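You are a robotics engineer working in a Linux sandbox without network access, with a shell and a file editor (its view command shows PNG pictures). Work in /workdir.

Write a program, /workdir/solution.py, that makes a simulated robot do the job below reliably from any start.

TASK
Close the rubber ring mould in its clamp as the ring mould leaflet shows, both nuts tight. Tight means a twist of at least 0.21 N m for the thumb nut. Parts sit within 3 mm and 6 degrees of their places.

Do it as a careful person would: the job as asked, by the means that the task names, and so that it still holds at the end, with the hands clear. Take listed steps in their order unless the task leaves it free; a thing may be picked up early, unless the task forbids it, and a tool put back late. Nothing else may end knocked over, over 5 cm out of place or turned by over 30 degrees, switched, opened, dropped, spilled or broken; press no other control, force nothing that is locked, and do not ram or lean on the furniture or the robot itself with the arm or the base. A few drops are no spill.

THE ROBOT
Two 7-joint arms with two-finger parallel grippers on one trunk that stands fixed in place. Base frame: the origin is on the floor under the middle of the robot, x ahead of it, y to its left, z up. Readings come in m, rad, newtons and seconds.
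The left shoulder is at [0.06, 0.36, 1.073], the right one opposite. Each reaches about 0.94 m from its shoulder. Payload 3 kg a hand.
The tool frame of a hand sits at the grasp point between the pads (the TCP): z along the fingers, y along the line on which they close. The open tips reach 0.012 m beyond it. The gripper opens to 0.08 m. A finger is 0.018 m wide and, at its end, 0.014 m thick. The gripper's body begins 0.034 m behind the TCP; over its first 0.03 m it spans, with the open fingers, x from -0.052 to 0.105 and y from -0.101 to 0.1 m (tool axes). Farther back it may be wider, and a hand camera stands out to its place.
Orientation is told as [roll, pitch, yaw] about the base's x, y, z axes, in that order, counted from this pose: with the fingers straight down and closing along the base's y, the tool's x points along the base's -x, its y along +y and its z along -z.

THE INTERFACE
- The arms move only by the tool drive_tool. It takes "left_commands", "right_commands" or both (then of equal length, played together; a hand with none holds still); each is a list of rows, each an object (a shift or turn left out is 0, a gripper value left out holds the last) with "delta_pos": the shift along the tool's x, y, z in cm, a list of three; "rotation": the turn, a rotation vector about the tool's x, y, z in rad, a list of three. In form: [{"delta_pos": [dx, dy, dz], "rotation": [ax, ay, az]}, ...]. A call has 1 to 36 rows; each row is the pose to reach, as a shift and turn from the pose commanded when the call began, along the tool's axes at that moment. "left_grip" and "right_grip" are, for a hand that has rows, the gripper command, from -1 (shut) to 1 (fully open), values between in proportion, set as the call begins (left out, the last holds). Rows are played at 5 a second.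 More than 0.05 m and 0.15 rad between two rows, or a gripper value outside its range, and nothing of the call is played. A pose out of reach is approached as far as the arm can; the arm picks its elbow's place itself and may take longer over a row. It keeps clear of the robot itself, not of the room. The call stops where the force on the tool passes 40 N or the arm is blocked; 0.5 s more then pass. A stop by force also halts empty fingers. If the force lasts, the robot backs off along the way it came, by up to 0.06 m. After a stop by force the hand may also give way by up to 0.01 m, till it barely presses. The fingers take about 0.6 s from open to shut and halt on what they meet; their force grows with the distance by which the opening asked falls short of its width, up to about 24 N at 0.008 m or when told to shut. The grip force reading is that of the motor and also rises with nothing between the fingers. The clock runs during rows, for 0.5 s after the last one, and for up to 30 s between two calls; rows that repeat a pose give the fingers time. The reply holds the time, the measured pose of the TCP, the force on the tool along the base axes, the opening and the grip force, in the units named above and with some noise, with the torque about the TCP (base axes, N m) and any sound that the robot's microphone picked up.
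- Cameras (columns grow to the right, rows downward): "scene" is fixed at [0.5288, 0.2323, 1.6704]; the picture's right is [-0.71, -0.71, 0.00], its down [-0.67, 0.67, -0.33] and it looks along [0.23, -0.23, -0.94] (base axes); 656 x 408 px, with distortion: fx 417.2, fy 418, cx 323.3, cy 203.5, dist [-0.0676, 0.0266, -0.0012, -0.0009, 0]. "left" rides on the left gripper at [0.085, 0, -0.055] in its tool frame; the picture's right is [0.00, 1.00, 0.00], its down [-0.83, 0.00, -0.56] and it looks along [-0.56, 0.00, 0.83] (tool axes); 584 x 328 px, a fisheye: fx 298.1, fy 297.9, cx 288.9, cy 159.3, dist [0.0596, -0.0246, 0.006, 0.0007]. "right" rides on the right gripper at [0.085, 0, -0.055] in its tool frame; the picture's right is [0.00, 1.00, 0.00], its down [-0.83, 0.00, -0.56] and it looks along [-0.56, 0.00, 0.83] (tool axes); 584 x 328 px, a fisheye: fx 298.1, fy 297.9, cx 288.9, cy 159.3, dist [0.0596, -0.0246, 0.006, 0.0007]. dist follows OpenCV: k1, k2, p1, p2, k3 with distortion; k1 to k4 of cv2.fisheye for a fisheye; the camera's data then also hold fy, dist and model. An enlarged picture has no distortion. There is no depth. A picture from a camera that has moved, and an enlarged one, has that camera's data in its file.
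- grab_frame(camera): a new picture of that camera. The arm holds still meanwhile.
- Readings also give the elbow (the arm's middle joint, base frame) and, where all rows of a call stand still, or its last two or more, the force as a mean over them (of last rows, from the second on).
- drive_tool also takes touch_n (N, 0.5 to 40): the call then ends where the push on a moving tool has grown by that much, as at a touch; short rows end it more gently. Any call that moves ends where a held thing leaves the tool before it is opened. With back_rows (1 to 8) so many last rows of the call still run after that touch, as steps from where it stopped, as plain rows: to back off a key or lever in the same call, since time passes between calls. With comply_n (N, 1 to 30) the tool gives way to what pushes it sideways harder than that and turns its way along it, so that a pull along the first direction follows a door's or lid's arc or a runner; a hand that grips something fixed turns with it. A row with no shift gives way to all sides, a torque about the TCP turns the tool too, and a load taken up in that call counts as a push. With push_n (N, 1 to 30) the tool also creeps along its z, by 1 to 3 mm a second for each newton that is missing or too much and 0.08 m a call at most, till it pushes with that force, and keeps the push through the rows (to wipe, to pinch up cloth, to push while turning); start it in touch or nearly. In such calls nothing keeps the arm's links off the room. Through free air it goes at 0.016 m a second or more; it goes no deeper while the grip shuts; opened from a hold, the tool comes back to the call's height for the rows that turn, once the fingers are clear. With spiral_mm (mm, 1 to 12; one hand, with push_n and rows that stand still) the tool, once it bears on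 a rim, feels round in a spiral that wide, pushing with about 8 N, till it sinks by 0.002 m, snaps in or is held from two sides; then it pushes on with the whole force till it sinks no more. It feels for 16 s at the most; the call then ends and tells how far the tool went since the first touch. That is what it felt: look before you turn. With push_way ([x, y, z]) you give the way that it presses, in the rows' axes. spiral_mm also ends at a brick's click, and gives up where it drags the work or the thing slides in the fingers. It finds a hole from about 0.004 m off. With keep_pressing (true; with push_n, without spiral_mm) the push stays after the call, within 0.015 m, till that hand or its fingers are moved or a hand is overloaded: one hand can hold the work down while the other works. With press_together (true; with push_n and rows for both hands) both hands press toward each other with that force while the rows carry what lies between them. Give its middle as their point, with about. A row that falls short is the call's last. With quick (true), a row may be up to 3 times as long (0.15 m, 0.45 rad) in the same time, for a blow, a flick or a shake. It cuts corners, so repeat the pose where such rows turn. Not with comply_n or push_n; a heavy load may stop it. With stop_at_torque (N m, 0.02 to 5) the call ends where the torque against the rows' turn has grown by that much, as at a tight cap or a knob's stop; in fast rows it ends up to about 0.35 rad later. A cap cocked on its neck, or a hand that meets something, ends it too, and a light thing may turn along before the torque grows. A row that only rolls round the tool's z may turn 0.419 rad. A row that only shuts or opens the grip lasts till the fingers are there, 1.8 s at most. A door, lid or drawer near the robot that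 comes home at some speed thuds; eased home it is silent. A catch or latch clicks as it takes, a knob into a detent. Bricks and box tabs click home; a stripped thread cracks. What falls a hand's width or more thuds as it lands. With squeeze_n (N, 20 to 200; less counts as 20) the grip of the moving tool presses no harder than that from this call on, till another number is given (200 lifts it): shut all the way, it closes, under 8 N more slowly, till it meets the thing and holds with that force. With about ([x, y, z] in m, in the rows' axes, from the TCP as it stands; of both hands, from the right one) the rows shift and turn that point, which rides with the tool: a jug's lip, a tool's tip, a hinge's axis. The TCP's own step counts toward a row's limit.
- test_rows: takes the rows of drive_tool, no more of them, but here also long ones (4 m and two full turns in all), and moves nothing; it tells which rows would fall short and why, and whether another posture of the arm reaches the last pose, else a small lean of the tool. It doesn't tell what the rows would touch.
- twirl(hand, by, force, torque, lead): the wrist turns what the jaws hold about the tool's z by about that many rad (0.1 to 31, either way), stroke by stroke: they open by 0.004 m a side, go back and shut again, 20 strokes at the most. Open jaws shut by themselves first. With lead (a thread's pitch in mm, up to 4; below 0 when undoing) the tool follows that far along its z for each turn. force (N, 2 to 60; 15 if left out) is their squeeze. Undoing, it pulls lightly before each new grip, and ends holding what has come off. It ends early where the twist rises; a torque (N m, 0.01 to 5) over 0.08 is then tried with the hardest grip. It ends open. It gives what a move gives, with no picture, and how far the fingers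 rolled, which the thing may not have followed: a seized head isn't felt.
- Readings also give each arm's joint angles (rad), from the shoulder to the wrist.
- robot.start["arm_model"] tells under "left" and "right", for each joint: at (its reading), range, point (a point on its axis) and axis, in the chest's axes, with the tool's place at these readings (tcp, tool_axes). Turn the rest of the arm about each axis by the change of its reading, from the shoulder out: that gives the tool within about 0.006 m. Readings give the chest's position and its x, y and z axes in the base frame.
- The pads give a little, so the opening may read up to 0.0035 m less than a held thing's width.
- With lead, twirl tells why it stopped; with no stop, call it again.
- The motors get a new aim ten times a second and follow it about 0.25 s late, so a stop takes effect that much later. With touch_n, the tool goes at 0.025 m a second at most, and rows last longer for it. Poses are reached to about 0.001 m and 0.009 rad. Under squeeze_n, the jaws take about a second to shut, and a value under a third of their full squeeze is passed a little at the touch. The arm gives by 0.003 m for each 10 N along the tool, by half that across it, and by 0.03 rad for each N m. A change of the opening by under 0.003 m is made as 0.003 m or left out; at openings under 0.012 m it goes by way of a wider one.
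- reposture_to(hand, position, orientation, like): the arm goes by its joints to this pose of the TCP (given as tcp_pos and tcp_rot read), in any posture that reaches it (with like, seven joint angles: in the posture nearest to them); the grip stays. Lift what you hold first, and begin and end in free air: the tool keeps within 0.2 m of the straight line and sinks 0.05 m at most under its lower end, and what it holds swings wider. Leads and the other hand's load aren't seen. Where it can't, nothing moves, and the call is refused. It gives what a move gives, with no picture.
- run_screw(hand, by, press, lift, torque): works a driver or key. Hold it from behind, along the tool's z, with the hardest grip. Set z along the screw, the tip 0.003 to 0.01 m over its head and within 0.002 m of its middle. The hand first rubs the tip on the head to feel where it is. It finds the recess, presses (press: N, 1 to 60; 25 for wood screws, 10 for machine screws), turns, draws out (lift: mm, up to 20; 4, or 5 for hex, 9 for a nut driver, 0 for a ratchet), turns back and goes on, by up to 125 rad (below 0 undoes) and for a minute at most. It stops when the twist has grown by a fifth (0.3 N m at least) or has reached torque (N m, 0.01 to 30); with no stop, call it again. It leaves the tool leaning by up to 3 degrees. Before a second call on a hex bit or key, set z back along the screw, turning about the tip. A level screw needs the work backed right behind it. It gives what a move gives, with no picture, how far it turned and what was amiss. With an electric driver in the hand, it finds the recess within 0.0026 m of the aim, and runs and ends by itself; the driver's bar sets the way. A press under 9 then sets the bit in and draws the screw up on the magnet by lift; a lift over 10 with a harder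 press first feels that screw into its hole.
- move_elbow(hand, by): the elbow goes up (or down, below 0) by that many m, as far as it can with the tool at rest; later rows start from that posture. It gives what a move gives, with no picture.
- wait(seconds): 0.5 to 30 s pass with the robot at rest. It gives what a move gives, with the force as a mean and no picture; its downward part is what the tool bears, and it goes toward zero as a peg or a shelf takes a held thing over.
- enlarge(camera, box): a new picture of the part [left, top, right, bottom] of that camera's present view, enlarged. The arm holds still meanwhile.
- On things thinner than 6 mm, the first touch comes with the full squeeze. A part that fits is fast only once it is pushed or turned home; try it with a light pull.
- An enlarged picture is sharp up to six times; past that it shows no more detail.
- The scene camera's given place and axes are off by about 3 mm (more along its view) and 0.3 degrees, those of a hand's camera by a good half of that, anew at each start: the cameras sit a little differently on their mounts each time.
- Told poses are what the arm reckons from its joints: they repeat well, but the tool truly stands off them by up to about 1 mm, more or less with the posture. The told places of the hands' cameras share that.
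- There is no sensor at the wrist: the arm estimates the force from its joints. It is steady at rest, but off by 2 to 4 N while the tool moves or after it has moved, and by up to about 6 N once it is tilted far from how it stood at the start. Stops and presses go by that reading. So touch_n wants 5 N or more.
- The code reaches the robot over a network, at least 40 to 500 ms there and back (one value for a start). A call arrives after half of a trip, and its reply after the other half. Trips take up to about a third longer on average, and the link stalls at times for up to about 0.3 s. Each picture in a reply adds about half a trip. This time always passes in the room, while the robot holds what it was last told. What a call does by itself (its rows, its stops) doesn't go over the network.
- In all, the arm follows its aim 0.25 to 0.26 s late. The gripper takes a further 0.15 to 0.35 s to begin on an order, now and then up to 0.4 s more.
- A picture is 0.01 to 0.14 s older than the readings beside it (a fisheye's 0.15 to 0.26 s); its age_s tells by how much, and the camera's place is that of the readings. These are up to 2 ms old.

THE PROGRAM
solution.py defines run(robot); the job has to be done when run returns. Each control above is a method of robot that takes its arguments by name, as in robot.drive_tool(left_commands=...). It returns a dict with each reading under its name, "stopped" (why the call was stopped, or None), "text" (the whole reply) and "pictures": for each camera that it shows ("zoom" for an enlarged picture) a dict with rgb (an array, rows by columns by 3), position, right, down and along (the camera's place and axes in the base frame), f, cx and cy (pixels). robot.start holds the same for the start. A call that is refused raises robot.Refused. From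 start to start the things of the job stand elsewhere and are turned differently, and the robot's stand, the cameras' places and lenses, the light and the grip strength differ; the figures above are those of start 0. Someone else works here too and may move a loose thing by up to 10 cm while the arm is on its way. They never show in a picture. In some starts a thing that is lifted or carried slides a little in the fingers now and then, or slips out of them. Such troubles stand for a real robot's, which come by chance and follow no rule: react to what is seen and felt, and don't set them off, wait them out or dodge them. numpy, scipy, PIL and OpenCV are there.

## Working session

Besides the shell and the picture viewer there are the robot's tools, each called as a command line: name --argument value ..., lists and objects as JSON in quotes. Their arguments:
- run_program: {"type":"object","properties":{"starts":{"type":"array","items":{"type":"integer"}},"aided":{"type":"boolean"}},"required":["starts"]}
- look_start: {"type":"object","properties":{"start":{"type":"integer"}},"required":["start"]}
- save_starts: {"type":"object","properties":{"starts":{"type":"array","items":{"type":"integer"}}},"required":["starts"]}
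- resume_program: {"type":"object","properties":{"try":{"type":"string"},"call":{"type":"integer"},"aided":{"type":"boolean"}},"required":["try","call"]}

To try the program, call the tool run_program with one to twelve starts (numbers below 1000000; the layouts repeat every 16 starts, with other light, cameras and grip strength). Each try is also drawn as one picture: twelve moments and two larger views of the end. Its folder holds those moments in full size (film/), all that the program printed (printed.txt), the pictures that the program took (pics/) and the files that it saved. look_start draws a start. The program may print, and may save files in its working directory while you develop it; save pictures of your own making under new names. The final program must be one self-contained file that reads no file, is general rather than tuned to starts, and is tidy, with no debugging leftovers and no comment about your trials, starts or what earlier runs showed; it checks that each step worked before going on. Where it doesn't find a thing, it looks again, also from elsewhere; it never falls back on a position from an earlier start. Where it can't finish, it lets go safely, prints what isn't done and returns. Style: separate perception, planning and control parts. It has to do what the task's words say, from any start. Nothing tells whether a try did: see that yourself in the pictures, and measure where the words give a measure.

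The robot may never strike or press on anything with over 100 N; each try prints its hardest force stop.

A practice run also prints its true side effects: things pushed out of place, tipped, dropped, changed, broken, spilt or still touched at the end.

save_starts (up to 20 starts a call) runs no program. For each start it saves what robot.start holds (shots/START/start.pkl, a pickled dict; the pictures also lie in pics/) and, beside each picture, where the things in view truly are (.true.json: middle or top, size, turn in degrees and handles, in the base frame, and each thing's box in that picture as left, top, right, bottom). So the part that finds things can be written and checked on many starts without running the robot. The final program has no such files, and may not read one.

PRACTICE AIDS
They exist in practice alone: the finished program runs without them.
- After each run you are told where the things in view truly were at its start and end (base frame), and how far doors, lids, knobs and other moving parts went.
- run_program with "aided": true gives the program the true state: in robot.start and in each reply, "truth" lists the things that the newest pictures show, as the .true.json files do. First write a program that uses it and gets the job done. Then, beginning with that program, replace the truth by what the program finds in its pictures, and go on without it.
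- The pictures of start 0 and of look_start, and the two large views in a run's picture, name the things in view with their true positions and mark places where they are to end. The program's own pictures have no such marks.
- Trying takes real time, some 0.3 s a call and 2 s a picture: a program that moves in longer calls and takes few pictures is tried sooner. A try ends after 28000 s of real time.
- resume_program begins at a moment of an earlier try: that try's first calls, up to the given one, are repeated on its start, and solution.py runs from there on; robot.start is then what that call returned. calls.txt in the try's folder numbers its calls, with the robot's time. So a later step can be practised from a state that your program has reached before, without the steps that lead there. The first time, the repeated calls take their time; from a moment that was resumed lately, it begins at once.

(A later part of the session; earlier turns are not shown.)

run_program --starts '[66,67,68,71,72,73,74,75,76,77,78,80]'

```text
start 66: the program ran to its end; ended at 1059 s after 279 calls; force stops 1, the hardest at 40 N; side effects: none; picture: runs/031_start66/film.png
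truly, at the start (base frame, m): mould clamp middle [0.579, 0.035, 0.776], turned 106.0 degrees; yellow mould half middle [0.528, 0.251, 0.748], turned -147.0 degrees; pink mould half middle [0.561, -0.114, 0.748], turned 122.0 degrees; pressure plate middle [0.429, 0.04, 0.744], turned -86.0 degrees; slim brass core middle [0.694, 0.099, 0.751], turned -44.0 degrees; stout brass core middle [0.678, -0.107, 0.751], turned -40.0 degrees; brass sprue bush middle [0.689, 0.057, 0.757], turned -16.0 degrees; thumb nut middle [0.472, -0.084, 0.747], turned 164.0 degrees; thumb nut middle [0.445, 0.262, 0.747], turned -129.0 degrees; black case middle [0.53, 0.36, 0.749], turned -94.0 degrees; orange case middle [0.62, 0.355, 0.749], turned -82.0 degrees; bush block middle [0.67, 0.19, 0.75], turned -90.0 degrees; white card box right side middle [0.568, 0.442, 0.741], turned to 0.0 degrees (shut 90.0, open 0.0); white card box right front ear middle [0.483, 0.442, 0.741], turned to -0.0 degrees (shut 90.0, open 0.0); white card box right back ear middle [0.651, 0.442, 0.741], turned to 0.0 degrees (shut 90.0, open 0.0); white card box right lid wing middle [0.732, 0.452, 0.741], turned to 0.0 degrees (shut 90.0, open 0.0)
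truly, at the end (base frame, m): mould clamp middle [0.576, 0.034, 0.776], turned 104.0 degrees; yellow mould half middle [0.577, 0.034, 0.76], turned 104.0 degrees; pink mould half middle [0.577, 0.034, 0.776], turned 105.0 degrees; pressure plate middle [0.576, 0.034, 0.788], turned -76.0 degrees; slim brass core middle [0.581, 0.018, 0.771], turned 14.0 degrees; stout brass core middle [0.572, 0.049, 0.771], turned -42.0 degrees; brass sprue bush middle [0.594, 0.038, 0.789], turned -16.0 degrees; thumb nut middle [0.589, -0.021, 0.799], turned 88.0 degrees; thumb nut middle [0.563, 0.088, 0.799], turned 172.0 degrees; white card box inner wall middle [0.436, 0.55, 0.741], turned to 0.0 degrees (shut 90.0, open 0.0); white card box wall top middle [0.46, 0.55, 0.741], turned to -0.0 degrees (shut 90.0, open 0.0); white card box front wall middle [0.485, 0.55, 0.741], turned to -0.0 degrees (shut 90.0, open 0.0); white card box right front ear middle [0.483, 0.442, 0.741], turned to -0.0 degrees (shut 90.0, open 0.0); white card box left front ear middle [0.483, 0.658, 0.741], turned to -0.0 degrees (shut 90.0, open 0.0); black case middle [0.53, 0.36, 0.749], turned -94.0 degrees; white card box middle [0.568, 0.55, 0.741], turned -90.0 degrees
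truly, parts that move: white card box right side turns from 90 (shut) to 0 (open) degrees: 0 at the start, 0 to 0 on the way, 0 at the end; white card box right front ear turns from 90 (shut) to 0 (open) degrees: -0 at the start, -0 to -0 on the way, -0 at the end; white card box right back ear turns from 90 (shut) to 0 (open) degrees: 0 at the start, 0 to 0 on the way, 0 at the end; white card box right lid wing turns from 90 (shut) to 0 (open) degrees: 0 at the start, 0 to 0 on the way, 0 at the end; white card box inner wall turns from 90 (shut) to 0 (open) degrees: 0 at the start, 0 to 0 on the way, 0 at the end; white card box wall top turns from 90 (shut) to 0 (open) degrees: -0 at the start, -0 to -0 on the way, -0 at the end; white card box front wall turns from 90 (shut) to 0 (open) degrees: -0 at the start, -0 to -0 on the way, -0 at the end; white card box left front ear turns from 90 (shut) to 0 (open) degrees: -0 at the start, -0 to -0 on the way, -0 at the end
279 The mould is closed and both nuts are tight.

start 67: the program ran to its end; ended at 1273 s after 317 calls; force stops 0; side effects: none; picture: runs/031_start67/film.png
truly, at the start (base frame, m): mould clamp middle [0.559, -0.043, 0.776], turned 38.0 degrees; yellow mould half middle [0.479, 0.184, 0.748], turned -167.0 degrees; pink mould half middle [0.632, -0.213, 0.748], turned 62.0 degrees; pressure plate middle [0.608, 0.179, 0.744], turned 179.0 degrees; slim brass core middle [0.396, -0.037, 0.751], turned -170.0 degrees; stout brass core middle [0.689, -0.122, 0.751], turned 23.0 degrees; brass sprue bush middle [0.703, -0.001, 0.757], turned 166.0 degrees; thumb nut middle [0.564, 0.09, 0.747], turned 109.0 degrees; thumb nut middle [0.519, -0.217, 0.747], turned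 164.0 degrees; black case middle [0.53, 0.26, 0.749], turned -94.0 degrees; orange case middle [0.62, 0.255, 0.749], turned -82.0 degrees; bush block middle [0.67, 0.09, 0.75], turned -90.0 degrees; white card box right side middle [0.568, 0.342, 0.741], turned to 0.0 degrees (shut 90.0, open 0.0); white card box right front ear middle [0.483, 0.342, 0.741], turned to -0.0 degrees (shut 90.0, open 0.0); white card box right back ear middle [0.651, 0.342, 0.741], turned to 0.0 degrees (shut 90.0, open 0.0); white card box right lid wing middle [0.732, 0.352, 0.741], turned to 0.0 degrees (shut 90.0, open 0.0)
truly, at the end (base frame, m): mould clamp middle [0.558, -0.043, 0.776], turned 38.0 degrees; yellow mould half middle [0.559, -0.043, 0.76], turned 38.0 degrees; pink mould half middle [0.56, -0.043, 0.776], turned 38.0 degrees; pressure plate middle [0.559, -0.043, 0.788], turned 38.0 degrees; slim brass core middle [0.546, -0.053, 0.771], turned -174.0 degrees; stout brass core middle [0.572, -0.033, 0.771], turned 16.0 degrees; brass sprue bush middle [0.57, -0.056, 0.789], turned 160.0 degrees; thumb nut middle [0.602, -0.009, 0.799], turned 37.0 degrees; thumb nut middle [0.514, -0.077, 0.799], turned 133.0 degrees; white card box inner wall middle [0.436, 0.45, 0.741], turned to 0.0 degrees (shut 90.0, open 0.0); white card box wall top middle [0.46, 0.45, 0.741], turned to -0.0 degrees (shut 90.0, open 0.0); white card box front wall middle [0.485, 0.45, 0.741], turned to -0.0 degrees (shut 90.0, open 0.0); white card box left front ear middle [0.483, 0.558, 0.741], turned to -0.0 degrees (shut 90.0, open 0.0); white card box right front ear middle [0.483, 0.342, 0.741], turned to -0.0 degrees (shut 90.0, open 0.0); red case middle [0.53, 0.64, 0.749],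 turned -85.0 degrees; white card box middle [0.568, 0.45, 0.741], turned -90.0 degrees
truly, parts that move: white card box right side turns from 90 (shut) to 0 (open) degrees: 0 at the start, 0 to 0 on the way, 0 at the end; white card box right front ear turns from 90 (shut) to 0 (open) degrees: -0 at the start, -0 to -0 on the way, -0 at the end; white card box right back ear turns from 90 (shut) to 0 (open) degrees: 0 at the start, 0 to 0 on the way, 0 at the end; white card box right lid wing turns from 90 (shut) to 0 (open) degrees: 0 at the start, 0 to 0 on the way, 0 at the end; white card box inner wall turns from 90 (shut) to 0 (open) degrees: 0 at the start, 0 to 0 on the way, 0 at the end; white card box wall top turns from 90 (shut) to 0 (open) degrees: -0 at the start, -0 to -0 on the way, -0 at the end; white card box front wall turns from 90 (shut) to 0 (open) degrees: -0 at the start, -0 to -0 on the way, -0 at the end; white card box left front ear turns from 90 (shut) to 0 (open) degrees: -0 at the start, -0 to -0 on the way, -0 at the end
218 Set back: a nut does not come tight.
317 The mould is closed and both nuts are tight.

start 68: the program ran to its end; ended at 1126 s after 296 calls; force stops 0; side effects: none; picture: runs/031_start68/film.png
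truly, at the start (base frame, m): mould clamp middle [0.729, 0.117, 0.776], turned 162.0 degrees; yellow mould half middle [0.507, 0.245, 0.748], turned -46.0 degrees; pink mould half middle [0.7, -0.009, 0.748], turned 68.0 degrees; pressure plate middle [0.554, 0.004, 0.744], turned -71.0 degrees; slim brass core middle [0.779, 0.254, 0.751], turned -33.0 degrees; stout brass core middle [0.817, 0.241, 0.751], turned 173.0 degrees; brass sprue bush middle [0.527, 0.129, 0.757], turned -31.0 degrees; thumb nut middle [0.469, -0.045, 0.747], turned -11.0 degrees; thumb nut middle [0.508, -0.106, 0.747], turned 20.0 degrees; black case middle [0.58, 0.41, 0.749], turned -94.0 degrees; orange case middle [0.67, 0.405, 0.749], turned -82.0 degrees; white card box right side middle [0.618, 0.492, 0.741], turned to 0.0 degrees (shut 90.0, open 0.0); bush block middle [0.72, 0.24, 0.75], turned -90.0 degrees; white card box right front ear middle [0.533, 0.492, 0.741], turned to -0.0 degrees (shut 90.0, open 0.0); white card box right back ear middle [0.701, 0.492, 0.741], turned to 0.0 degrees (shut 90.0, open 0.0); white card box right lid wing middle [0.782, 0.502, 0.741], turned to 0.0 degrees (shut 90.0, open 0.0)
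truly, at the end (base frame, m): mould clamp middle [0.727, 0.117, 0.776], turned 162.0 degrees; yellow mould half middle [0.727, 0.117, 0.76], turned 161.0 degrees; pink mould half middle [0.727, 0.117, 0.776], turned 161.0 degrees; pressure plate middle [0.728, 0.117, 0.788], turned -18.0 degrees; slim brass core middle [0.743, 0.111, 0.771], turned -35.0 degrees; stout brass core middle [0.712, 0.122, 0.771], turned 170.0 degrees; brass sprue bush middle [0.733, 0.132, 0.789], turned -35.0 degrees; thumb nut middle [0.674, 0.135, 0.799], turned -52.0 degrees; thumb nut middle [0.781, 0.099, 0.799], turned -33.0 degrees; white card box inner wall middle [0.486, 0.6, 0.741], turned to 0.0 degrees (shut 90.0, open 0.0); white card box right front ear middle [0.533, 0.492, 0.741], turned to -0.0 degrees (shut 90.0, open 0.0); white card box wall top middle [0.51, 0.6, 0.741], turned to -0.0 degrees (shut 90.0, open 0.0); white card box front wall middle [0.535, 0.6, 0.741], turned to -0.0 degrees (shut 90.0, open 0.0); black case middle [0.58, 0.41, 0.749], turned -94.0 degrees; white card box right side middle [0.618, 0.492, 0.741], turned to 0.0 degrees (shut 90.0, open 0.0); white card box left front ear middle [0.533, 0.708, 0.741], turned to -0.0 degrees (shut 90.0, open 0.0)
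truly, parts that move: white card box right side turns from 90 (shut) to 0 (open) degrees: 0 at the start, 0 to 0 on the way, 0 at the end; white card box right front ear turns from 90 (shut) to 0 (open) degrees: -0 at the start, -0 to -0 on the way, -0 at the end; white card box right back ear turns from 90 (shut) to 0 (open) degrees: 0 at the start, 0 to 0 on the way, 0 at the end; white card box right lid wing turns from 90 (shut) to 0 (open) degrees: 0 at the start, 0 to 0 on the way, 0 at the end; white card box inner wall turns from 90 (shut) to 0 (open) degrees: 0 at the start, 0 to 0 on the way, 0 at the end; white card box wall top turns from 90 (shut) to 0 (open) degrees: -0 at the start, -0 to -0 on the way, -0 at the end; white card box front wall turns from 90 (shut) to 0 (open) degrees: -0 at the start, -0 to -0 on the way, -0 at the end; white card box left front ear turns from 90 (shut) to 0 (open) degrees: -0 at the start, -0 to -0 on the way, -0 at the end
201 Set back: a nut could not be turned (the arm has no room for the strokes).
296 The mould is closed and both nuts are tight.

start 71: the program ran to its end; ended at 1152 s after 303 calls; force stops 0; side effects: none; picture: runs/031_start71/film.png
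truly, at the start (base frame, m): mould clamp middle [0.688, 0.02, 0.776], turned -165.0 degrees; yellow mould half middle [0.543, -0.004, 0.748], turned 15.0 degrees; pink mould half middle [0.62, -0.116, 0.748], turned -41.0 degrees; pressure plate middle [0.475, 0.147, 0.744], turned -81.0 degrees; slim brass core middle [0.458, 0.262, 0.751], turned -91.0 degrees; stout brass core middle [0.543, -0.119, 0.751], turned 146.0 degrees; brass sprue bush middle [0.71, 0.204, 0.757], turned 140.0 degrees; thumb nut middle [0.471, -0.136, 0.747], turned -5.0 degrees; thumb nut middle [0.745, -0.182, 0.747], turned 157.0 degrees; orange case middle [0.62, 0.305, 0.749], turned -82.0 degrees; black case middle [0.53, 0.31, 0.749], turned -94.0 degrees; bush block middle [0.67, 0.14, 0.75], turned -90.0 degrees; white card box right back ear middle [0.651, 0.392, 0.741], turned to 0.0 degrees (shut 90.0, open 0.0); white card box right side middle [0.568, 0.392, 0.741], turned to 0.0 degrees (shut 90.0, open 0.0); white card box right lid wing middle [0.732, 0.402, 0.741], turned to 0.0 degrees (shut 90.0, open 0.0); white card box right front ear middle [0.483, 0.392, 0.741], turned to -0.0 degrees (shut 90.0, open 0.0)
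truly, at the end (base frame, m): mould clamp middle [0.672, 0.02, 0.776], turned -167.0 degrees; yellow mould half middle [0.672, 0.02, 0.76], turned -167.0 degrees; pink mould half middle [0.673, 0.021, 0.776], turned -167.0 degrees; pressure plate middle [0.672, 0.02, 0.788], turned -167.0 degrees; slim brass core middle [0.689, 0.025, 0.771], turned -90.0 degrees; stout brass core middle [0.657, 0.017, 0.771], turned 141.0 degrees; brass sprue bush middle [0.669, 0.038, 0.789], turned 138.0 degrees; thumb nut middle [0.726, 0.033, 0.799], turned -48.0 degrees; thumb nut middle [0.617, 0.007, 0.799], turned 67.0 degrees; white card box inner wall middle [0.436, 0.5, 0.741], turned to 0.0 degrees (shut 90.0, open 0.0); white card box wall top middle [0.46, 0.5, 0.741], turned to -0.0 degrees (shut 90.0, open 0.0); white card box front wall middle [0.485, 0.5, 0.741], turned to -0.0 degrees (shut 90.0, open 0.0); white card box left front ear middle [0.483, 0.608, 0.741], turned to -0.0 degrees (shut 90.0, open 0.0); white card box right front ear middle [0.483, 0.392, 0.741], turned to -0.0 degrees (shut 90.0, open 0.0); white card box middle [0.568, 0.5, 0.741], turned -90.0 degrees; white card box left side middle [0.568, 0.608, 0.741], turned to 0.0 degrees (shut 90.0, open 0.0)
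truly, parts that move: white card box right back ear turns from 90 (shut) to 0 (open) degrees: 0 at the start, 0 to 0 on the way, 0 at the end; white card box right side turns from 90 (shut) to 0 (open) degrees: 0 at the start, 0 to 0 on the way, 0 at the end; white card box right lid wing turns from 90 (shut) to 0 (open) degrees: 0 at the start, 0 to 0 on the way, 0 at the end; white card box right front ear turns from 90 (shut) to 0 (open) degrees: -0 at the start, -0 to -0 on the way, -0 at the end; white card box inner wall turns from 90 (shut) to 0 (open) degrees: 0 at the start, 0 to 0 on the way, 0 at the end; white card box wall top turns from 90 (shut) to 0 (open) degrees: -0 at the start, -0 to -0 on the way, -0 at the end; white card box front wall turns from 90 (shut) to 0 (open) degrees: -0 at the start, -0 to -0 on the way, -0 at the end; white card box left front ear turns from 90 (shut) to 0 (open) degrees: -0 at the start, -0 to -0 on the way, -0 at the end
42 Set back: the yellow mould half is not where it was.
303 The mould is closed and both nuts are tight.

start 72: the program ran to its end; ended at 810 s after 315 calls; force stops 1, the hardest at 40 N; side effects: none; picture: runs/031_start72/film.png
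truly, at the start (base frame, m): mould clamp middle [0.567, 0.009, 0.776], turned -114.0 degrees; yellow mould half middle [0.711, 0.236, 0.748], turned -19.0 degrees; pink mould half middle [0.714, -0.097, 0.748], turned -52.0 degrees; pressure plate middle [0.414, 0.083, 0.744], turned 80.0 degrees; slim brass core middle [0.707, 0.05, 0.751], turned -46.0 degrees; stout brass core middle [0.462, -0.139, 0.751], turned 25.0 degrees; brass sprue bush middle [0.637, -0.117, 0.757], turned -92.0 degrees; thumb nut middle [0.417, -0.087, 0.747], turned 27.0 degrees; thumb nut middle [0.575, -0.171, 0.747], turned -150.0 degrees; bush block middle [0.67, 0.14, 0.75], turned -90.0 degrees; ring mould leaflet middle [0.887, 0.107, 0.873], turned -92.0 degrees; orange case middle [0.62, 0.305, 0.749], turned -82.0 degrees; black case middle [0.53, 0.31, 0.749], turned -94.0 degrees; white card box right back ear middle [0.651, 0.392, 0.741], turned to 0.0 degrees (shut 90.0, open 0.0); white card box right lid wing middle [0.732, 0.402, 0.741], turned to 0.0 degrees (shut 90.0, open 0.0); white card box right side middle [0.568, 0.392, 0.741], turned to 0.0 degrees (shut 90.0, open 0.0)
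truly, at the end (base frame, m): mould clamp middle [0.567, 0.009, 0.776], turned -114.0 degrees; yellow mould half middle [0.568, 0.009, 0.76], turned -114.0 degrees; pink mould half middle [0.714, -0.097, 0.748], turned -52.0 degrees; pressure plate middle [0.414, 0.083, 0.744], turned 80.0 degrees; slim brass core middle [0.72, 0.107, 0.748], turned 167.0 degrees; stout brass core middle [0.561, -0.006, 0.771], turned 31.0 degrees; brass sprue bush middle [0.637, -0.117, 0.757], turned -92.0 degrees; thumb nut middle [0.417, -0.087, 0.747], turned 27.0 degrees; thumb nut middle [0.575, -0.171, 0.747], turned -150.0 degrees; white card box inner wall middle [0.436, 0.5, 0.741], turned to 0.0 degrees (shut 90.0, open 0.0); white card box wall top middle [0.46, 0.5, 0.741], turned to -0.0 degrees (shut 90.0, open 0.0); white card box front wall middle [0.485, 0.5, 0.741], turned to -0.0 degrees (shut 90.0, open 0.0); white card box right front ear middle [0.483, 0.392, 0.741], turned to -0.0 degrees (shut 90.0, open 0.0); white card box left front ear middle [0.483, 0.608, 0.741], turned to -0.0 degrees (shut 90.0, open 0.0); white card box middle [0.568, 0.5, 0.741], turned -90.0 degrees; white card box right side middle [0.568, 0.392, 0.741], turned to 0.0 degrees (shut 90.0, open 0.0)
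truly, parts that move: white card box right back ear turns from 90 (shut) to 0 (open) degrees: 0 at the start, 0 to 0 on the way, 0 at the end; white card box right lid wing turns from 90 (shut) to 0 (open) degrees: 0 at the start, 0 to 0 on the way, 0 at the end; white card box right side turns from 90 (shut) to 0 (open) degrees: 0 at the start, 0 to 0 on the way, 0 at the end; white card box inner wall turns from 90 (shut) to 0 (open) degrees: 0 at the start, 0 to 0 on the way, 0 at the end; white card box wall top turns from 90 (shut) to 0 (open) degrees: -0 at the start, -0 to -0 on the way, -0 at the end; white card box front wall turns from 90 (shut) to 0 (open) degrees: -0 at the start, -0 to -0 on the way, -0 at the end; white card box right front ear turns from 90 (shut) to 0 (open) degrees: -0 at the start, -0 to -0 on the way, -0 at the end; white card box left front ear turns from 90 (shut) to 0 (open) degrees: -0 at the start, -0 to -0 on the way, -0 at the end
83 Set back: the part slipped out of the fingers.
98 Set back: the slim core is not where it was.
114 Planning anew: the slim core lies otherwise than was planned for.
114 Set back: the slim core cannot be brought to its place.
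131 Planning anew: the slim core lies otherwise than was planned for.
131 Set back: the slim core cannot be brought to its place.
147 Planning anew: the slim core lies otherwise than was planned for.
147 Set back: the slim core cannot be brought to its place.
164 Planning anew: the slim core lies otherwise than was planned for.
164 Set back: the slim core cannot be brought to its place.
181 Planning anew: the slim core lies otherwise than was planned for.
181 Set back: the slim core cannot be brought to its place.
197 Planning anew: the slim core lies otherwise than was planned for.
197 Set back: the slim core cannot be brought to its place.
213 Planning anew: the slim core lies otherwise than was planned for.
213 Set back: the slim core cannot be brought to its place.
229 Planning anew: the slim core lies otherwise than was planned for.
229 Set back: the slim core cannot be brought to its place.
247 Planning anew: the slim core lies otherwise than was planned for.
247 Set back: the slim core cannot be brought to its place.
263 Planning anew: the slim core lies otherwise than was planned for.
263 Set back: the slim core cannot be brought to its place.
280 Planning anew: the slim core lies otherwise than was planned for.
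280 Set back: the slim core cannot be brought to its place.
311 Planning anew: the slim core lies otherwise than was planned for.
311 Set back: the slim core cannot be brought to its place.
315 Not done: the slim core is not in its place; the pink mould half is not in its place; the pressure plate is not in its place; the thumb nut is not in its place; the thumb nut is not in its place; the sprue bush is not in its place; the nuts are not tight.

start 73: the program ran to its end; ended at 1311 s after 354 calls; force stops 0; side effects: none; picture: runs/031_start73/film.png
truly, at the start (base frame, m): mould clamp middle [0.725, 0.063, 0.776], turned -87.0 degrees; yellow mould half middle [0.534, 0.032, 0.748], turned -69.0 degrees; pink mould half middle [0.728, -0.109, 0.748], turned 93.0 degrees; pressure plate middle [0.625, 0.238, 0.744], turned -118.0 degrees; slim brass core middle [0.809, 0.039, 0.751], turned -24.0 degrees; stout brass core middle [0.506, 0.238, 0.751], turned -26.0 degrees; brass sprue bush middle [0.588, 0.125, 0.757], turned -15.0 degrees; thumb nut middle [0.547, -0.118, 0.747], turned 142.0 degrees; thumb nut middle [0.811, 0.121, 0.747], turned 45.0 degrees; black case middle [0.63, 0.36, 0.749], turned -94.0 degrees; orange case middle [0.72, 0.355, 0.749], turned -82.0 degrees; bush block middle [0.77, 0.19, 0.75], turned -90.0 degrees; white card box right side middle [0.668, 0.442, 0.741], turned to 0.0 degrees (shut 90.0, open 0.0); white card box right front ear middle [0.583, 0.442, 0.741], turned to -0.0 degrees (shut 90.0, open 0.0); white card box right back ear middle [0.751, 0.442, 0.741], turned to 0.0 degrees (shut 90.0, open 0.0); white card box right lid wing middle [0.832, 0.452, 0.741], turned to 0.0 degrees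 (shut 90.0, open 0.0)
truly, at the end (base frame, m): mould clamp middle [0.722, 0.062, 0.776], turned -88.0 degrees; yellow mould half middle [0.722, 0.061, 0.76], turned -88.0 degrees; pink mould half middle [0.723, 0.061, 0.776], turned -88.0 degrees; pressure plate middle [0.722, 0.062, 0.788], turned -88.0 degrees; slim brass core middle [0.722, 0.078, 0.771], turned 83.0 degrees; stout brass core middle [0.724, 0.046, 0.771], turned -29.0 degrees; brass sprue bush middle [0.707, 0.06, 0.789], turned -14.0 degrees; thumb nut middle [0.72, 0.118, 0.799], turned 115.0 degrees; thumb nut middle [0.724, 0.006, 0.799], turned -22.0 degrees; white card box inner wall middle [0.536, 0.55, 0.741], turned to 0.0 degrees (shut 90.0, open 0.0); white card box wall top middle [0.56, 0.55, 0.741], turned to -0.0 degrees (shut 90.0, open 0.0); white card box front wall middle [0.585, 0.55, 0.741], turned to -0.0 degrees (shut 90.0, open 0.0); white card box right front ear middle [0.583, 0.442, 0.741], turned to -0.0 degrees (shut 90.0, open 0.0); white card box left front ear middle [0.583, 0.658, 0.741], turned to -0.0 degrees (shut 90.0, open 0.0); black case middle [0.63, 0.36, 0.749], turned -94.0 degrees; white card box middle [0.668, 0.55, 0.741], turned -90.0 degrees
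truly, parts that move: white card box right side turns from 90 (shut) to 0 (open) degrees: 0 at the start, 0 to 0 on the way, 0 at the end; white card box right front ear turns from 90 (shut) to 0 (open) degrees: -0 at the start, -0 to -0 on the way, -0 at the end; white card box right back ear turns from 90 (shut) to 0 (open) degrees: 0 at the start, 0 to 0 on the way, 0 at the end; white card box right lid wing turns from 90 (shut) to 0 (open) degrees: 0 at the start, 0 to 0 on the way, 0 at the end; white card box inner wall turns from 90 (shut) to 0 (open) degrees: 0 at the start, 0 to 0 on the way, 0 at the end; white card box wall top turns from 90 (shut) to 0 (open) degrees: -0 at the start, -0 to -0 on the way, -0 at the end; white card box front wall turns from 90 (shut) to 0 (open) degrees: -0 at the start, -0 to -0 on the way, -0 at the end; white card box left front ear turns from 90 (shut) to 0 (open) degrees: -0 at the start, -0 to -0 on the way, -0 at the end
121 Set back: the part slipped out of the fingers.
313 Set back: the part slipped out of the fingers.
354 The mould is closed and both nuts are tight.

start 74: the program ran to its end; ended at 1345 s after 318 calls; force stops 0; side effects: none; picture: runs/031_start74/film.png
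truly, at the start (base frame, m): mould clamp middle [0.636, 0.106, 0.776], turned -84.0 degrees; yellow mould half middle [0.503, 0.242, 0.748], turned 140.0 degrees; pink mould half middle [0.743, 0.002, 0.748], turned -79.0 degrees; pressure plate middle [0.534, 0.029, 0.744], turned 90.0 degrees; slim brass core middle [0.478, -0.056, 0.751], turned -135.0 degrees; stout brass core middle [0.597, 0.277, 0.751], turned -164.0 degrees; brass sprue bush middle [0.803, 0.242, 0.757], turned -175.0 degrees; thumb nut middle [0.516, 0.157, 0.747], turned 70.0 degrees; thumb nut middle [0.65, -0.017, 0.747], turned -163.0 degrees; black case middle [0.58, 0.41, 0.749], turned -94.0 degrees; white card box right front ear middle [0.533, 0.492, 0.741], turned to -0.0 degrees (shut 90.0, open 0.0); orange case middle [0.67, 0.405, 0.749], turned -82.0 degrees; white card box right side middle [0.618, 0.492, 0.741], turned to 0.0 degrees (shut 90.0, open 0.0); bush block middle [0.72, 0.24, 0.75], turned -90.0 degrees; white card box right back ear middle [0.701, 0.492, 0.741], turned to 0.0 degrees (shut 90.0, open 0.0); white card box wall top middle [0.51, 0.6, 0.741], turned to -0.0 degrees (shut 90.0, open 0.0)
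truly, at the end (base frame, m): mould clamp middle [0.634, 0.105, 0.776], turned -85.0 degrees; yellow mould half middle [0.634, 0.105, 0.76], turned -85.0 degrees; pink mould half middle [0.635, 0.104, 0.776], turned -84.0 degrees; pressure plate middle [0.634, 0.105, 0.788], turned 96.0 degrees; slim brass core middle [0.633, 0.122, 0.771], turned -129.0 degrees; stout brass core middle [0.636, 0.089, 0.771], turned -161.0 degrees; brass sprue bush middle [0.618, 0.102, 0.789], turned -170.0 degrees; thumb nut middle [0.629, 0.161, 0.799], turned 26.0 degrees; thumb nut middle [0.639, 0.049, 0.799], turned 123.0 degrees; white card box inner wall middle [0.486, 0.6, 0.741], turned to 0.0 degrees (shut 90.0, open 0.0); white card box right front ear middle [0.533, 0.492, 0.741], turned to -0.0 degrees (shut 90.0, open 0.0); white card box wall top middle [0.51, 0.6, 0.741], turned to -0.0 degrees (shut 90.0, open 0.0); white card box front wall middle [0.535, 0.6, 0.741], turned to -0.0 degrees (shut 90.0, open 0.0); black case middle [0.58, 0.41, 0.749], turned -94.0 degrees; white card box right side middle [0.618, 0.492, 0.741], turned to 0.0 degrees (shut 90.0, open 0.0); white card box left front ear middle [0.533, 0.708, 0.741], turned to -0.0 degrees (shut 90.0, open 0.0)
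truly, parts that move: white card box right front ear turns from 90 (shut) to 0 (open) degrees: -0 at the start, -0 to -0 on the way, -0 at the end; white card box right side turns from 90 (shut) to 0 (open) degrees: 0 at the start, 0 to 0 on the way, 0 at the end; white card box right back ear turns from 90 (shut) to 0 (open) degrees: 0 at the start, 0 to 0 on the way, 0 at the end; white card box wall top turns from 90 (shut) to 0 (open) degrees: -0 at the start, -0 to -0 on the way, -0 at the end; white card box inner wall turns from 90 (shut) to 0 (open) degrees: 0 at the start, 0 to 0 on the way, 0 at the end; white card box front wall turns from 90 (shut) to 0 (open) degrees: -0 at the start, -0 to -0 on the way, -0 at the end; white card box left front ear turns from 90 (shut) to 0 (open) degrees: -0 at the start, -0 to -0 on the way, -0 at the end; white card box right lid wing turns from 90 (shut) to 0 (open) degrees: 0 at the start, 0 to 0 on the way, 0 at the end
94 Set back: the slim core cannot be brought to its place.
318 The mould is closed and both nuts are tight.

start 75: the program ran to its end; ended at 1042 s after 305 calls; force stops 1, the hardest at 40 N; side effects: none; picture: runs/031_start75/film.png
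truly, at the start (base frame, m): mould clamp middle [0.683, -0.018, 0.776], turned -99.0 degrees; yellow mould half middle [0.725, 0.226, 0.748], turned -105.0 degrees; pink mould half middle [0.76, -0.158, 0.748], turned -154.0 degrees; pressure plate middle [0.501, 0.021, 0.744], turned -76.0 degrees; slim brass core middle [0.571, 0.056, 0.751], turned -108.0 degrees; stout brass core middle [0.615, 0.206, 0.751], turned 99.0 degrees; brass sprue bush middle [0.513, -0.034, 0.757], turned -54.0 degrees; thumb nut middle [0.509, -0.196, 0.747], turned 155.0 degrees; thumb nut middle [0.586, -0.044, 0.747], turned 154.0 degrees; black case middle [0.58, 0.31, 0.749], turned -94.0 degrees; orange case middle [0.67, 0.305, 0.749], turned -82.0 degrees; bush block middle [0.72, 0.14, 0.75], turned -90.0 degrees; white card box right side middle [0.618, 0.392, 0.741], turned to 0.0 degrees (shut 90.0, open 0.0); white card box right front ear middle [0.533, 0.392, 0.741], turned to -0.0 degrees (shut 90.0, open 0.0); white card box right back ear middle [0.701, 0.392, 0.741], turned to 0.0 degrees (shut 90.0, open 0.0); white card box right lid wing middle [0.782, 0.402, 0.741], turned to 0.0 degrees (shut 90.0, open 0.0)
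truly, at the end (base frame, m): mould clamp middle [0.681, -0.018, 0.776], turned -99.0 degrees; yellow mould half middle [0.682, -0.018, 0.76], turned -99.0 degrees; pink mould half middle [0.683, -0.017, 0.776], turned -99.0 degrees; pressure plate middle [0.682, -0.018, 0.788], turned -99.0 degrees; slim brass core middle [0.685, -0.001, 0.771], turned -109.0 degrees; stout brass core middle [0.68, -0.033, 0.771], turned 107.0 degrees; brass sprue bush middle [0.667, -0.015, 0.789], turned -40.0 degrees; thumb nut middle [0.673, -0.074, 0.799], turned 125.0 degrees; thumb nut middle [0.69, 0.037, 0.799], turned 106.0 degrees; white card box inner wall middle [0.486, 0.5, 0.741], turned to 0.0 degrees (shut 90.0, open 0.0); white card box wall top middle [0.51, 0.5, 0.741], turned to -0.0 degrees (shut 90.0, open 0.0); white card box front wall middle [0.535, 0.5, 0.741], turned to -0.0 degrees (shut 90.0, open 0.0); white card box left front ear middle [0.533, 0.608, 0.741], turned to -0.0 degrees (shut 90.0, open 0.0); white card box right front ear middle [0.533, 0.392, 0.741], turned to -0.0 degrees (shut 90.0, open 0.0); white card box middle [0.618, 0.5, 0.741], turned -90.0 degrees; white card box left side middle [0.618, 0.608, 0.741], turned to 0.0 degrees (shut 90.0, open 0.0)
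truly, parts that move: white card box right side turns from 90 (shut) to 0 (open) degrees: 0 at the start, 0 to 0 on the way, 0 at the end; white card box right front ear turns from 90 (shut) to 0 (open) degrees: -0 at the start, -0 to -0 on the way, -0 at the end; white card box right back ear turns from 90 (shut) to 0 (open) degrees: 0 at the start, 0 to 0 on the way, 0 at the end; white card box right lid wing turns from 90 (shut) to 0 (open) degrees: 0 at the start, 0 to 0 on the way, 0 at the end; white card box inner wall turns from 90 (shut) to 0 (open) degrees: 0 at the start, 0 to 0 on the way, 0 at the end; white card box wall top turns from 90 (shut) to 0 (open) degrees: -0 at the start, -0 to -0 on the way, -0 at the end; white card box front wall turns from 90 (shut) to 0 (open) degrees: -0 at the start, -0 to -0 on the way, -0 at the end; white card box left front ear turns from 90 (shut) to 0 (open) degrees: -0 at the start, -0 to -0 on the way, -0 at the end
54 Set back: the yellow mould half is not where it was.
266 Set back: the part slipped out of the fingers.
305 The mould is closed and both nuts are tight.

start 76: the program ran to its end; ended at 1030 s after 284 calls; force stops 0; side effects: none; picture: runs/031_start76/film.png
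truly, at the start (base frame, m): mould clamp middle [0.694, -0.078, 0.776], turned -88.0 degrees; yellow mould half middle [0.547, 0.078, 0.748], turned -173.0 degrees; pink mould half middle [0.542, -0.234, 0.748], turned 172.0 degrees; pressure plate middle [0.818, -0.199, 0.744], turned -97.0 degrees; slim brass core middle [0.617, -0.1, 0.751], turned -31.0 degrees; stout brass core middle [0.575, -0.173, 0.751], turned -58.0 degrees; brass sprue bush middle [0.573, -0.067, 0.757], turned -160.0 degrees; thumb nut middle [0.51, -0.04, 0.747], turned 25.0 degrees; thumb nut middle [0.617, -0.262, 0.747], turned 4.0 degrees; black case middle [0.63, 0.21, 0.749], turned -94.0 degrees; orange case middle [0.72, 0.205, 0.749], turned -82.0 degrees; white card box right front ear middle [0.583, 0.292, 0.741], turned to -0.0 degrees (shut 90.0, open 0.0); bush block middle [0.77, 0.04, 0.75], turned -90.0 degrees; white card box right side middle [0.668, 0.292, 0.741], turned to 0.0 degrees (shut 90.0, open 0.0); white card box right back ear middle [0.751, 0.292, 0.741], turned to 0.0 degrees (shut 90.0, open 0.0); white card box front wall middle [0.585, 0.4, 0.741], turned to -0.0 degrees (shut 90.0, open 0.0)
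truly, at the end (base frame, m): mould clamp middle [0.691, -0.079, 0.776], turned -89.0 degrees; yellow mould half middle [0.691, -0.078, 0.76], turned -89.0 degrees; pink mould half middle [0.692, -0.078, 0.776], turned -89.0 degrees; pressure plate middle [0.692, -0.079, 0.788], turned -89.0 degrees; slim brass core middle [0.692, -0.061, 0.771], turned 41.0 degrees; stout brass core middle [0.692, -0.094, 0.771], turned -56.0 degrees; brass sprue bush middle [0.675, -0.078, 0.789], turned -162.0 degrees; thumb nut middle [0.69, -0.023, 0.799], turned -13.0 degrees; thumb nut middle [0.692, -0.135, 0.799], turned -75.0 degrees; white card box inner wall middle [0.536, 0.4, 0.741], turned to 0.0 degrees (shut 90.0, open 0.0); white card box left front ear middle [0.583, 0.508, 0.741], turned to -0.0 degrees (shut 90.0, open 0.0); white card box wall top middle [0.56, 0.4, 0.741], turned to -0.0 degrees (shut 90.0, open 0.0); white card box front wall middle [0.585, 0.4, 0.741], turned to -0.0 degrees (shut 90.0, open 0.0); red case middle [0.63, 0.59, 0.749], turned -85.0 degrees; white card box left side middle [0.668, 0.508, 0.741], turned to 0.0 degrees (shut 90.0, open 0.0); white card box right front ear middle [0.583, 0.292, 0.741], turned to -0.0 degrees (shut 90.0, open 0.0)
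truly, parts that move: white card box right front ear turns from 90 (shut) to 0 (open) degrees: -0 at the start, -0 to -0 on the way, -0 at the end; white card box right side turns from 90 (shut) to 0 (open) degrees: 0 at the start, 0 to 0 on the way, 0 at the end; white card box right back ear turns from 90 (shut) to 0 (open) degrees: 0 at the start, 0 to 0 on the way, 0 at the end; white card box front wall turns from 90 (shut) to 0 (open) degrees: -0 at the start, -0 to -0 on the way, -0 at the end; white card box inner wall turns from 90 (shut) to 0 (open) degrees: 0 at the start, 0 to 0 on the way, 0 at the end; white card box left front ear turns from 90 (shut) to 0 (open) degrees: -0 at the start, -0 to -0 on the way, -0 at the end; white card box wall top turns from 90 (shut) to 0 (open) degrees: -0 at the start, -0 to -0 on the way, -0 at the end; white card box left side turns from 90 (shut) to 0 (open) degrees: 0 at the start, 0 to 0 on the way, 0 at the end
284 The mould is closed and both nuts are tight.

start 77: the program did not end by itself; ended at 1011 s after 291 calls; force stops 0; side effects: none; picture: runs/031_start77/film.png
truly, at the start (base frame, m): mould clamp middle [0.695, 0.005, 0.776], turned -99.0 degrees; yellow mould half middle [0.746, 0.225, 0.748], turned -159.0 degrees; pink mould half middle [0.792, -0.131, 0.748], turned -94.0 degrees; pressure plate middle [0.516, 0.187, 0.744], turned 107.0 degrees; slim brass core middle [0.615, 0.149, 0.751], turned -56.0 degrees; stout brass core middle [0.527, -0.107, 0.751], turned -22.0 degrees; brass sprue bush middle [0.711, 0.153, 0.757], turned 134.0 degrees; thumb nut middle [0.817, -0.029, 0.747], turned 23.0 degrees; thumb nut middle [0.573, -0.001, 0.747],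 turned -131.0 degrees; black case middle [0.63, 0.31, 0.749], turned -94.0 degrees; white card box right front ear middle [0.583, 0.392, 0.741], turned to -0.0 degrees (shut 90.0, open 0.0); orange case middle [0.72, 0.305, 0.749], turned -82.0 degrees; bush block middle [0.77, 0.14, 0.75], turned -90.0 degrees; white card box right side middle [0.668, 0.392, 0.741], turned to 0.0 degrees (shut 90.0, open 0.0); white card box inner wall middle [0.536, 0.5, 0.741], turned to 0.0 degrees (shut 90.0, open 0.0); white card box right back ear middle [0.751, 0.392, 0.741], turned to 0.0 degrees (shut 90.0, open 0.0)
truly, at the end (base frame, m): mould clamp middle [0.693, 0.005, 0.776], turned -100.0 degrees; yellow mould half middle [0.693, 0.005, 0.76], turned -100.0 degrees; pink mould half middle [0.693, 0.005, 0.776], turned -100.0 degrees; pressure plate middle [0.692, 0.004, 0.788], turned 80.0 degrees; slim brass core middle [0.696, 0.021, 0.771], turned -44.0 degrees; stout brass core middle [0.69, -0.011, 0.771], turned -22.0 degrees; brass sprue bush middle [0.711, 0.153, 0.757], turned 134.0 degrees; thumb nut middle [0.684, -0.051, 0.799], turned 69.0 degrees; thumb nut middle [0.703, 0.06, 0.799], turned -159.0 degrees; bush block middle [0.77, 0.14, 0.75], turned -90.0 degrees; orange case middle [0.72, 0.305, 0.749], turned -82.0 degrees; black case middle [0.63, 0.31, 0.749], turned -94.0 degrees; white card box right side middle [0.668, 0.392, 0.741], turned to 0.0 degrees (shut 90.0, open 0.0); white card box right back ear middle [0.751, 0.392, 0.741], turned to 0.0 degrees (shut 90.0, open 0.0); white card box right front ear middle [0.583, 0.392, 0.741], turned to -0.0 degrees (shut 90.0, open 0.0); white card box right lid wing middle [0.832, 0.402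, 0.741], turned to 0.0 degrees (shut 90.0, open 0.0)
truly, parts that move: white card box right front ear turns from 90 (shut) to 0 (open) degrees: -0 at the start, -0 to -0 on the way, -0 at the end; white card box right side turns from 90 (shut) to 0 (open) degrees: 0 at the start, 0 to 0 on the way, 0 at the end; white card box inner wall turns from 90 (shut) to 0 (open) degrees: 0 at the start, 0 to 0 on the way, 0 at the end; white card box right back ear turns from 90 (shut) to 0 (open) degrees: 0 at the start, 0 to 0 on the way, 0 at the end; white card box wall top turns from 90 (shut) to 0 (open) degrees: -0 at the start, -0 to -0 on the way, -0 at the end; white card box front wall turns from 90 (shut) to 0 (open) degrees: -0 at the start, -0 to -0 on the way, -0 at the end; white card box left front ear turns from 90 (shut) to 0 (open) degrees: -0 at the start, -0 to -0 on the way, -0 at the end; white card box right lid wing turns from 90 (shut) to 0 (open) degrees: 0 at the start, 0 to 0 on the way, 0 at the end
37 Set back: the thumb nut is not where it was.

start 78: the program ran to its end; ended at 1001 s after 269 calls; force stops 1, the hardest at 40 N; side effects: none; picture: runs/031_start78/film.png
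truly, at the start (base frame, m): mould clamp middle [0.63, -0.084, 0.776], turned -90.0 degrees; yellow mould half middle [0.559, 0.101, 0.748], turned 46.0 degrees; pink mould half middle [0.694, -0.223, 0.748], turned -54.0 degrees; pressure plate middle [0.472, -0.291, 0.744], turned 8.0 degrees; slim brass core middle [0.71, -0.025, 0.751], turned -26.0 degrees; stout brass core middle [0.766, -0.081, 0.751], turned -162.0 degrees; brass sprue bush middle [0.434, 0.136, 0.757], turned -38.0 degrees; thumb nut middle [0.513, -0.054, 0.747], turned -27.0 degrees; thumb nut middle [0.514, -0.142, 0.747], turned 94.0 degrees; orange case middle [0.62, 0.205, 0.749], turned -82.0 degrees; black case middle [0.53, 0.21, 0.749], turned -94.0 degrees; white card box right side middle [0.568, 0.292, 0.741], turned to 0.0 degrees (shut 90.0, open 0.0); white card box right back ear middle [0.651, 0.292, 0.741], turned to 0.0 degrees (shut 90.0, open 0.0); white card box right front ear middle [0.483, 0.292, 0.741], turned to -0.0 degrees (shut 90.0, open 0.0); white card box right lid wing middle [0.732, 0.302, 0.741], turned to 0.0 degrees (shut 90.0, open 0.0); bush block middle [0.67, 0.04, 0.75], turned -90.0 degrees
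truly, at the end (base frame, m): mould clamp middle [0.627, -0.084, 0.776], turned -91.0 degrees; yellow mould half middle [0.628, -0.084, 0.76], turned -91.0 degrees; pink mould half middle [0.628, -0.085, 0.776], turned -91.0 degrees; pressure plate middle [0.627, -0.085, 0.788], turned 89.0 degrees; slim brass core middle [0.628, -0.068, 0.771], turned 33.0 degrees; stout brass core middle [0.628, -0.101, 0.771], turned -133.0 degrees; brass sprue bush middle [0.61, -0.084, 0.789], turned -41.0 degrees; thumb nut middle [0.628, -0.029, 0.799], turned -61.0 degrees; thumb nut middle [0.626, -0.14, 0.799], turned 32.0 degrees; white card box left front ear middle [0.483, 0.508, 0.741], turned to -0.0 degrees (shut 90.0, open 0.0); white card box inner wall middle [0.436, 0.4, 0.741], turned to 0.0 degrees (shut 90.0, open 0.0); white card box wall top middle [0.46, 0.4, 0.741], turned to -0.0 degrees (shut 90.0, open 0.0); white card box front wall middle [0.485, 0.4, 0.741], turned to -0.0 degrees (shut 90.0, open 0.0); red case middle [0.53, 0.59, 0.749], turned -85.0 degrees; white card box left side middle [0.568, 0.508, 0.741], turned to 0.0 degrees (shut 90.0, open 0.0); white card box middle [0.568, 0.4, 0.741], turned -90.0 degrees
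truly, parts that move: white card box right side turns from 90 (shut) to 0 (open) degrees: 0 at the start, 0 to 0 on the way, 0 at the end; white card box right back ear turns from 90 (shut) to 0 (open) degrees: 0 at the start, 0 to 0 on the way, 0 at the end; white card box right front ear turns from 90 (shut) to 0 (open) degrees: -0 at the start, -0 to -0 on the way, -0 at the end; white card box right lid wing turns from 90 (shut) to 0 (open) degrees: 0 at the start, 0 to 0 on the way, 0 at the end; white card box left front ear turns from 90 (shut) to 0 (open) degrees: -0 at the start, -0 to -0 on the way, -0 at the end; white card box inner wall turns from 90 (shut) to 0 (open) degrees: 0 at the start, 0 to 0 on the way, 0 at the end; white card box wall top turns from 90 (shut) to 0 (open) degrees: -0 at the start, -0 to -0 on the way, -0 at the end; white card box front wall turns from 90 (shut) to 0 (open) degrees: -0 at the start, -0 to -0 on the way, -0 at the end
269 The mould is closed and both nuts are tight.

start 80: the program ran to its end; ended at 1265 s after 365 calls; force stops 0; side effects: none; picture: runs/031_start80/film.png
truly, at the start (base frame, m): mould clamp middle [0.764, 0.002, 0.776], turned -3.0 degrees; yellow mould half middle [0.642, 0.108, 0.748], turned 103.0 degrees; pink mould half middle [0.736, 0.148, 0.748], turned -25.0 degrees; pressure plate middle [0.606, -0.03, 0.744], turned -93.0 degrees; slim brass core middle [0.758, 0.222, 0.751], turned -47.0 degrees; stout brass core middle [0.607, 0.304, 0.751], turned -114.0 degrees; brass sprue bush middle [0.835, -0.176, 0.757], turned 112.0 degrees; thumb nut middle [0.83, -0.106, 0.747], turned -139.0 degrees; thumb nut middle [0.584, -0.17, 0.747], turned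 -52.0 degrees; black case middle [0.68, 0.31, 0.749], turned -94.0 degrees; white card box right front ear middle [0.633, 0.392, 0.741], turned to -0.0 degrees (shut 90.0, open 0.0); orange case middle [0.77, 0.305, 0.749], turned -82.0 degrees; white card box right side middle [0.718, 0.392, 0.741], turned to 0.0 degrees (shut 90.0, open 0.0); bush block middle [0.82, 0.14, 0.75], turned -90.0 degrees; white card box inner wall middle [0.586, 0.5, 0.741], turned to 0.0 degrees (shut 90.0, open 0.0); white card box wall top middle [0.61, 0.5, 0.741], turned to -0.0 degrees (shut 90.0, open 0.0)
truly, at the end (base frame, m): mould clamp middle [0.726, -0.06, 0.776], turned -1.0 degrees; yellow mould half middle [0.727, -0.06, 0.76], turned -1.0 degrees; pink mould half middle [0.727, -0.061, 0.776], turned -2.0 degrees; pressure plate middle [0.727, -0.06, 0.788], turned -1.0 degrees; slim brass core middle [0.71, -0.06, 0.771], turned -50.0 degrees; stout brass core middle [0.743, -0.061, 0.771], turned -170.0 degrees; brass sprue bush middle [0.727, -0.078, 0.789], turned 115.0 degrees; thumb nut middle [0.782, -0.061, 0.799], turned 101.0 degrees; thumb nut middle [0.67, -0.058, 0.799], turned -102.0 degrees; white card box inner wall middle [0.586, 0.5, 0.741], turned to 0.0 degrees (shut 90.0, open 0.0); white card box wall top middle [0.61, 0.5, 0.741], turned to -0.0 degrees (shut 90.0, open 0.0); white card box front wall middle [0.635, 0.5, 0.741], turned to -0.0 degrees (shut 90.0, open 0.0); white card box right front ear middle [0.633, 0.392, 0.741], turned to -0.0 degrees (shut 90.0, open 0.0); white card box left front ear middle [0.633, 0.608, 0.741], turned to -0.0 degrees (shut 90.0, open 0.0)
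truly, parts that move: white card box right front ear turns from 90 (shut) to 0 (open) degrees: -0 at the start, -0 to -0 on the way, -0 at the end; white card box right side turns from 90 (shut) to 0 (open) degrees: 0 at the start, 0 to 0 on the way, 0 at the end; white card box inner wall turns from 90 (shut) to 0 (open) degrees: 0 at the start, 0 to 0 on the way, 0 at the end; white card box wall top turns from 90 (shut) to 0 (open) degrees: -0 at the start, -0 to -0 on the way, -0 at the end; white card box front wall turns from 90 (shut) to 0 (open) degrees: -0 at the start, -0 to -0 on the way, -0 at the end; white card box left front ear turns from 90 (shut) to 0 (open) degrees: -0 at the start, -0 to -0 on the way, -0 at the end; white card box right back ear turns from 90 (shut) to 0 (open) degrees: 0 at the start, 0 to 0 on the way, 0 at the end; white card box right lid wing turns from 90 (shut) to 0 (open) degrees: 0 at the start, 0 to 0 on the way, 0 at the end
96 Set back: the stout core is not where it was.
119 Set back: the part slipped out of the fingers.
142 Set back: the part slipped out of the fingers.
365 The mould is closed and both nuts are tight.
```

```bash
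cd /workdir; ls -la --time-style=full-iso runs/031_start77 runs/031_start76 | cut -c24-; tail -5 runs/031_start77/calls.txt; cat runs/031_start77/printed.txt; tail -22 runs/031_start77/log.txt | cut -c1-260
```

```text
nt     4096 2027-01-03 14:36:19.652435216 +0000 .
nt     4096 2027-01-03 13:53:36.440550327 +0000 ..
nt     6116 1970-01-01 00:00:00.000000000 +0000 calls.txt
nt     4096 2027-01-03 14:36:19.548435220 +0000 film
nt  1665231 1970-01-01 00:00:00.000000000 +0000 film.png
nt 11043250 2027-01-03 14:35:54.020436367 +0000 fits.pkl
nt    50176 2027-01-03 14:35:52.580436431 +0000 log.txt
nt     4096 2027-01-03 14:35:47.381090007 +0000 pics
nt       49 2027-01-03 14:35:52.580436431 +0000 printed.txt
nt   117611 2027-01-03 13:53:11.214274612 +0000 solution.py
nt   399832 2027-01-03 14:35:54.128436362 +0000 states.z



nt    4096 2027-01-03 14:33:43.180442243 +0000 .
nt    4096 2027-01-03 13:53:36.440550327 +0000 ..
nt    6254 1970-01-01 00:00:00.000000000 +0000 calls.txt
nt    4096 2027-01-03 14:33:43.104442246 +0000 film
nt 1568859 1970-01-01 00:00:00.000000000 +0000 film.png
nt   52879 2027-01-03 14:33:06.400443894 +0000 log.txt
nt    4096 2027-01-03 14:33:05.794230475 +0000 pics
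nt      48 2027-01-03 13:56:07.312543551 +0000 printed.txt
nt  117611 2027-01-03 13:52:45.811818576 +0000 solution.py
287 999.0 s twirl
288 1001.2 s drive_tool
289 1003.4 s drive_tool
290 1003.5 s enlarge
291 1011.0 s drive_tool
37 Set back: the thumb nut is not where it was.
278   958   drive_tool l n=4 {} p=[685.  -51.1 823.5] F=[1.5 1.8 0.9] Mz=0.06 w=43.7 j3=0.05 j7=0.53 ez=1.19 | 
279   960   drive_tool l n=6 {'touch_n': 7.0} p=[685.  -50.8 805.9] F=[0.5 2.2 2.3] Mz=0.15 w=43.7 j3=0.04 j7=0.55 ez=1.18 | 
280   970   twirl l n=0 {'hand': 'left', 'by': 3.52, 'torque': 0.42, 'lead': 1.25} p=[684.7 -49.9 807.3] F=[2.3 0.9 0.8] Mz=0.11 w=44.3 j3=0.61 j7=-2.72 ez=1.16 | fingers rolled: 3.526 strokes: 2
281   972   drive_tool l n=8 {} p=[684.5 -50.2 852.5] F=[ 2.7  1.3 -1.5] Mz=-0.03 w=44.3 j3=0.64 j7=-2.73 ez=1.19 | 
282   980   drive_tool l n=36 {'left_grip': 0.12} p=[684.8 -51.2 851.4] F=[-0.1  2.5 -0.2] Mz=0.11 w=44.3 j3=-0.02 j7=0.91 ez=1.21 | 
283   981   drive_tool l n=4 {'left_grip': 0.12} p=[684.6 -51.2 852.4] F=[ 0.5 -0.3  0.4] Mz=0.06 w=44.3 j3=-0.04 j7=1.02 ez=1.21 | 
284   981     fit clamp v1 sup=0.93 d=[-0.5  0.3  0.1] r=[-0.   0.  -0.2] 
284   981     fit clamp v1 sup=0.97 d=[ 0.   0.1 -0. ] r=[ 0.  0. -0.] 
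284   981     fit pressure plate v1 sup=1.00 d=[-0.  -0.1  0. ] r=[0. 0. 0.] 
284   981     fit thumb nut v1 sup=0.90 d=[-0. -0.  0.] r=[ 0.  0. -0.] 
284   981     NUT ok=True play=-0.12 []
285   983   drive_tool l n=4 {} p=[683.9 -50.3 823. ] F=[2.7 1.3 2.7] Mz=0.15 w=44.3 j3=-0.04 j7=0.99 ez=1.20 | 
286   985   drive_tool l n=6 {'touch_n': 7.0} p=[684.7 -50.7 807.3] F=[1.1 0.4 3.8] Mz=0.18 w=44.3 j3=-0.04 j7=1.00 ez=1.19 | 
287   999   twirl l n=0 {'hand': 'left', 'by': 3.52, 'torque': 0.3, 'lead': 1.25} p=[683.8 -50.5 806.9] F=[0.9 0.6 0. ] Mz=0.16 w=45.4 j3=0.04 j7=0.61 ez=1.19 | fingers rolled: 0.367 strokes: 2 stopped: the twist at the wrist rose to the torque asked for
288  1001   drive_tool l n=8 {} p=[683.7 -50.2 852.1] F=[ 1.2 -0.1 -1. ] Mz=0.12 w=45.4 j3=0.04 j7=0.61 ez=1.21 | 
289  1003   drive_tool l n=8 {'left_grip': 0.12} p=[683.7 -50.6 852.2] F=[ 2.1 -0.2 -0.7] Mz=0.03 w=45.4 j3=-0.03 j7=0.99 ez=1.21 | 
290  1003     fit clamp v1 sup=0.93 d=[-0.1 -0.1  0. ] r=[ 0.  -0.  -0.2] 
290  1003     fit clamp v1 sup=0.99 d=[ 0.  0. -0.] r=[0. 0. 0.] 
290  1003     fit pressure plate v1 sup=1.00 d=[-0. -0.  0.] r=[ 0.  0. -0.] 
290  1003     fit thumb nut v1 sup=0.88 d=[-0. -0.  0.] r=[ 0.  -0.   0.1] 
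290  1003     NUT ok=True play=-0.19 []
290  1003 carry_out sprue bush left cost=0.0 host=pink mould half tilt=[0.0, 0.0]
```

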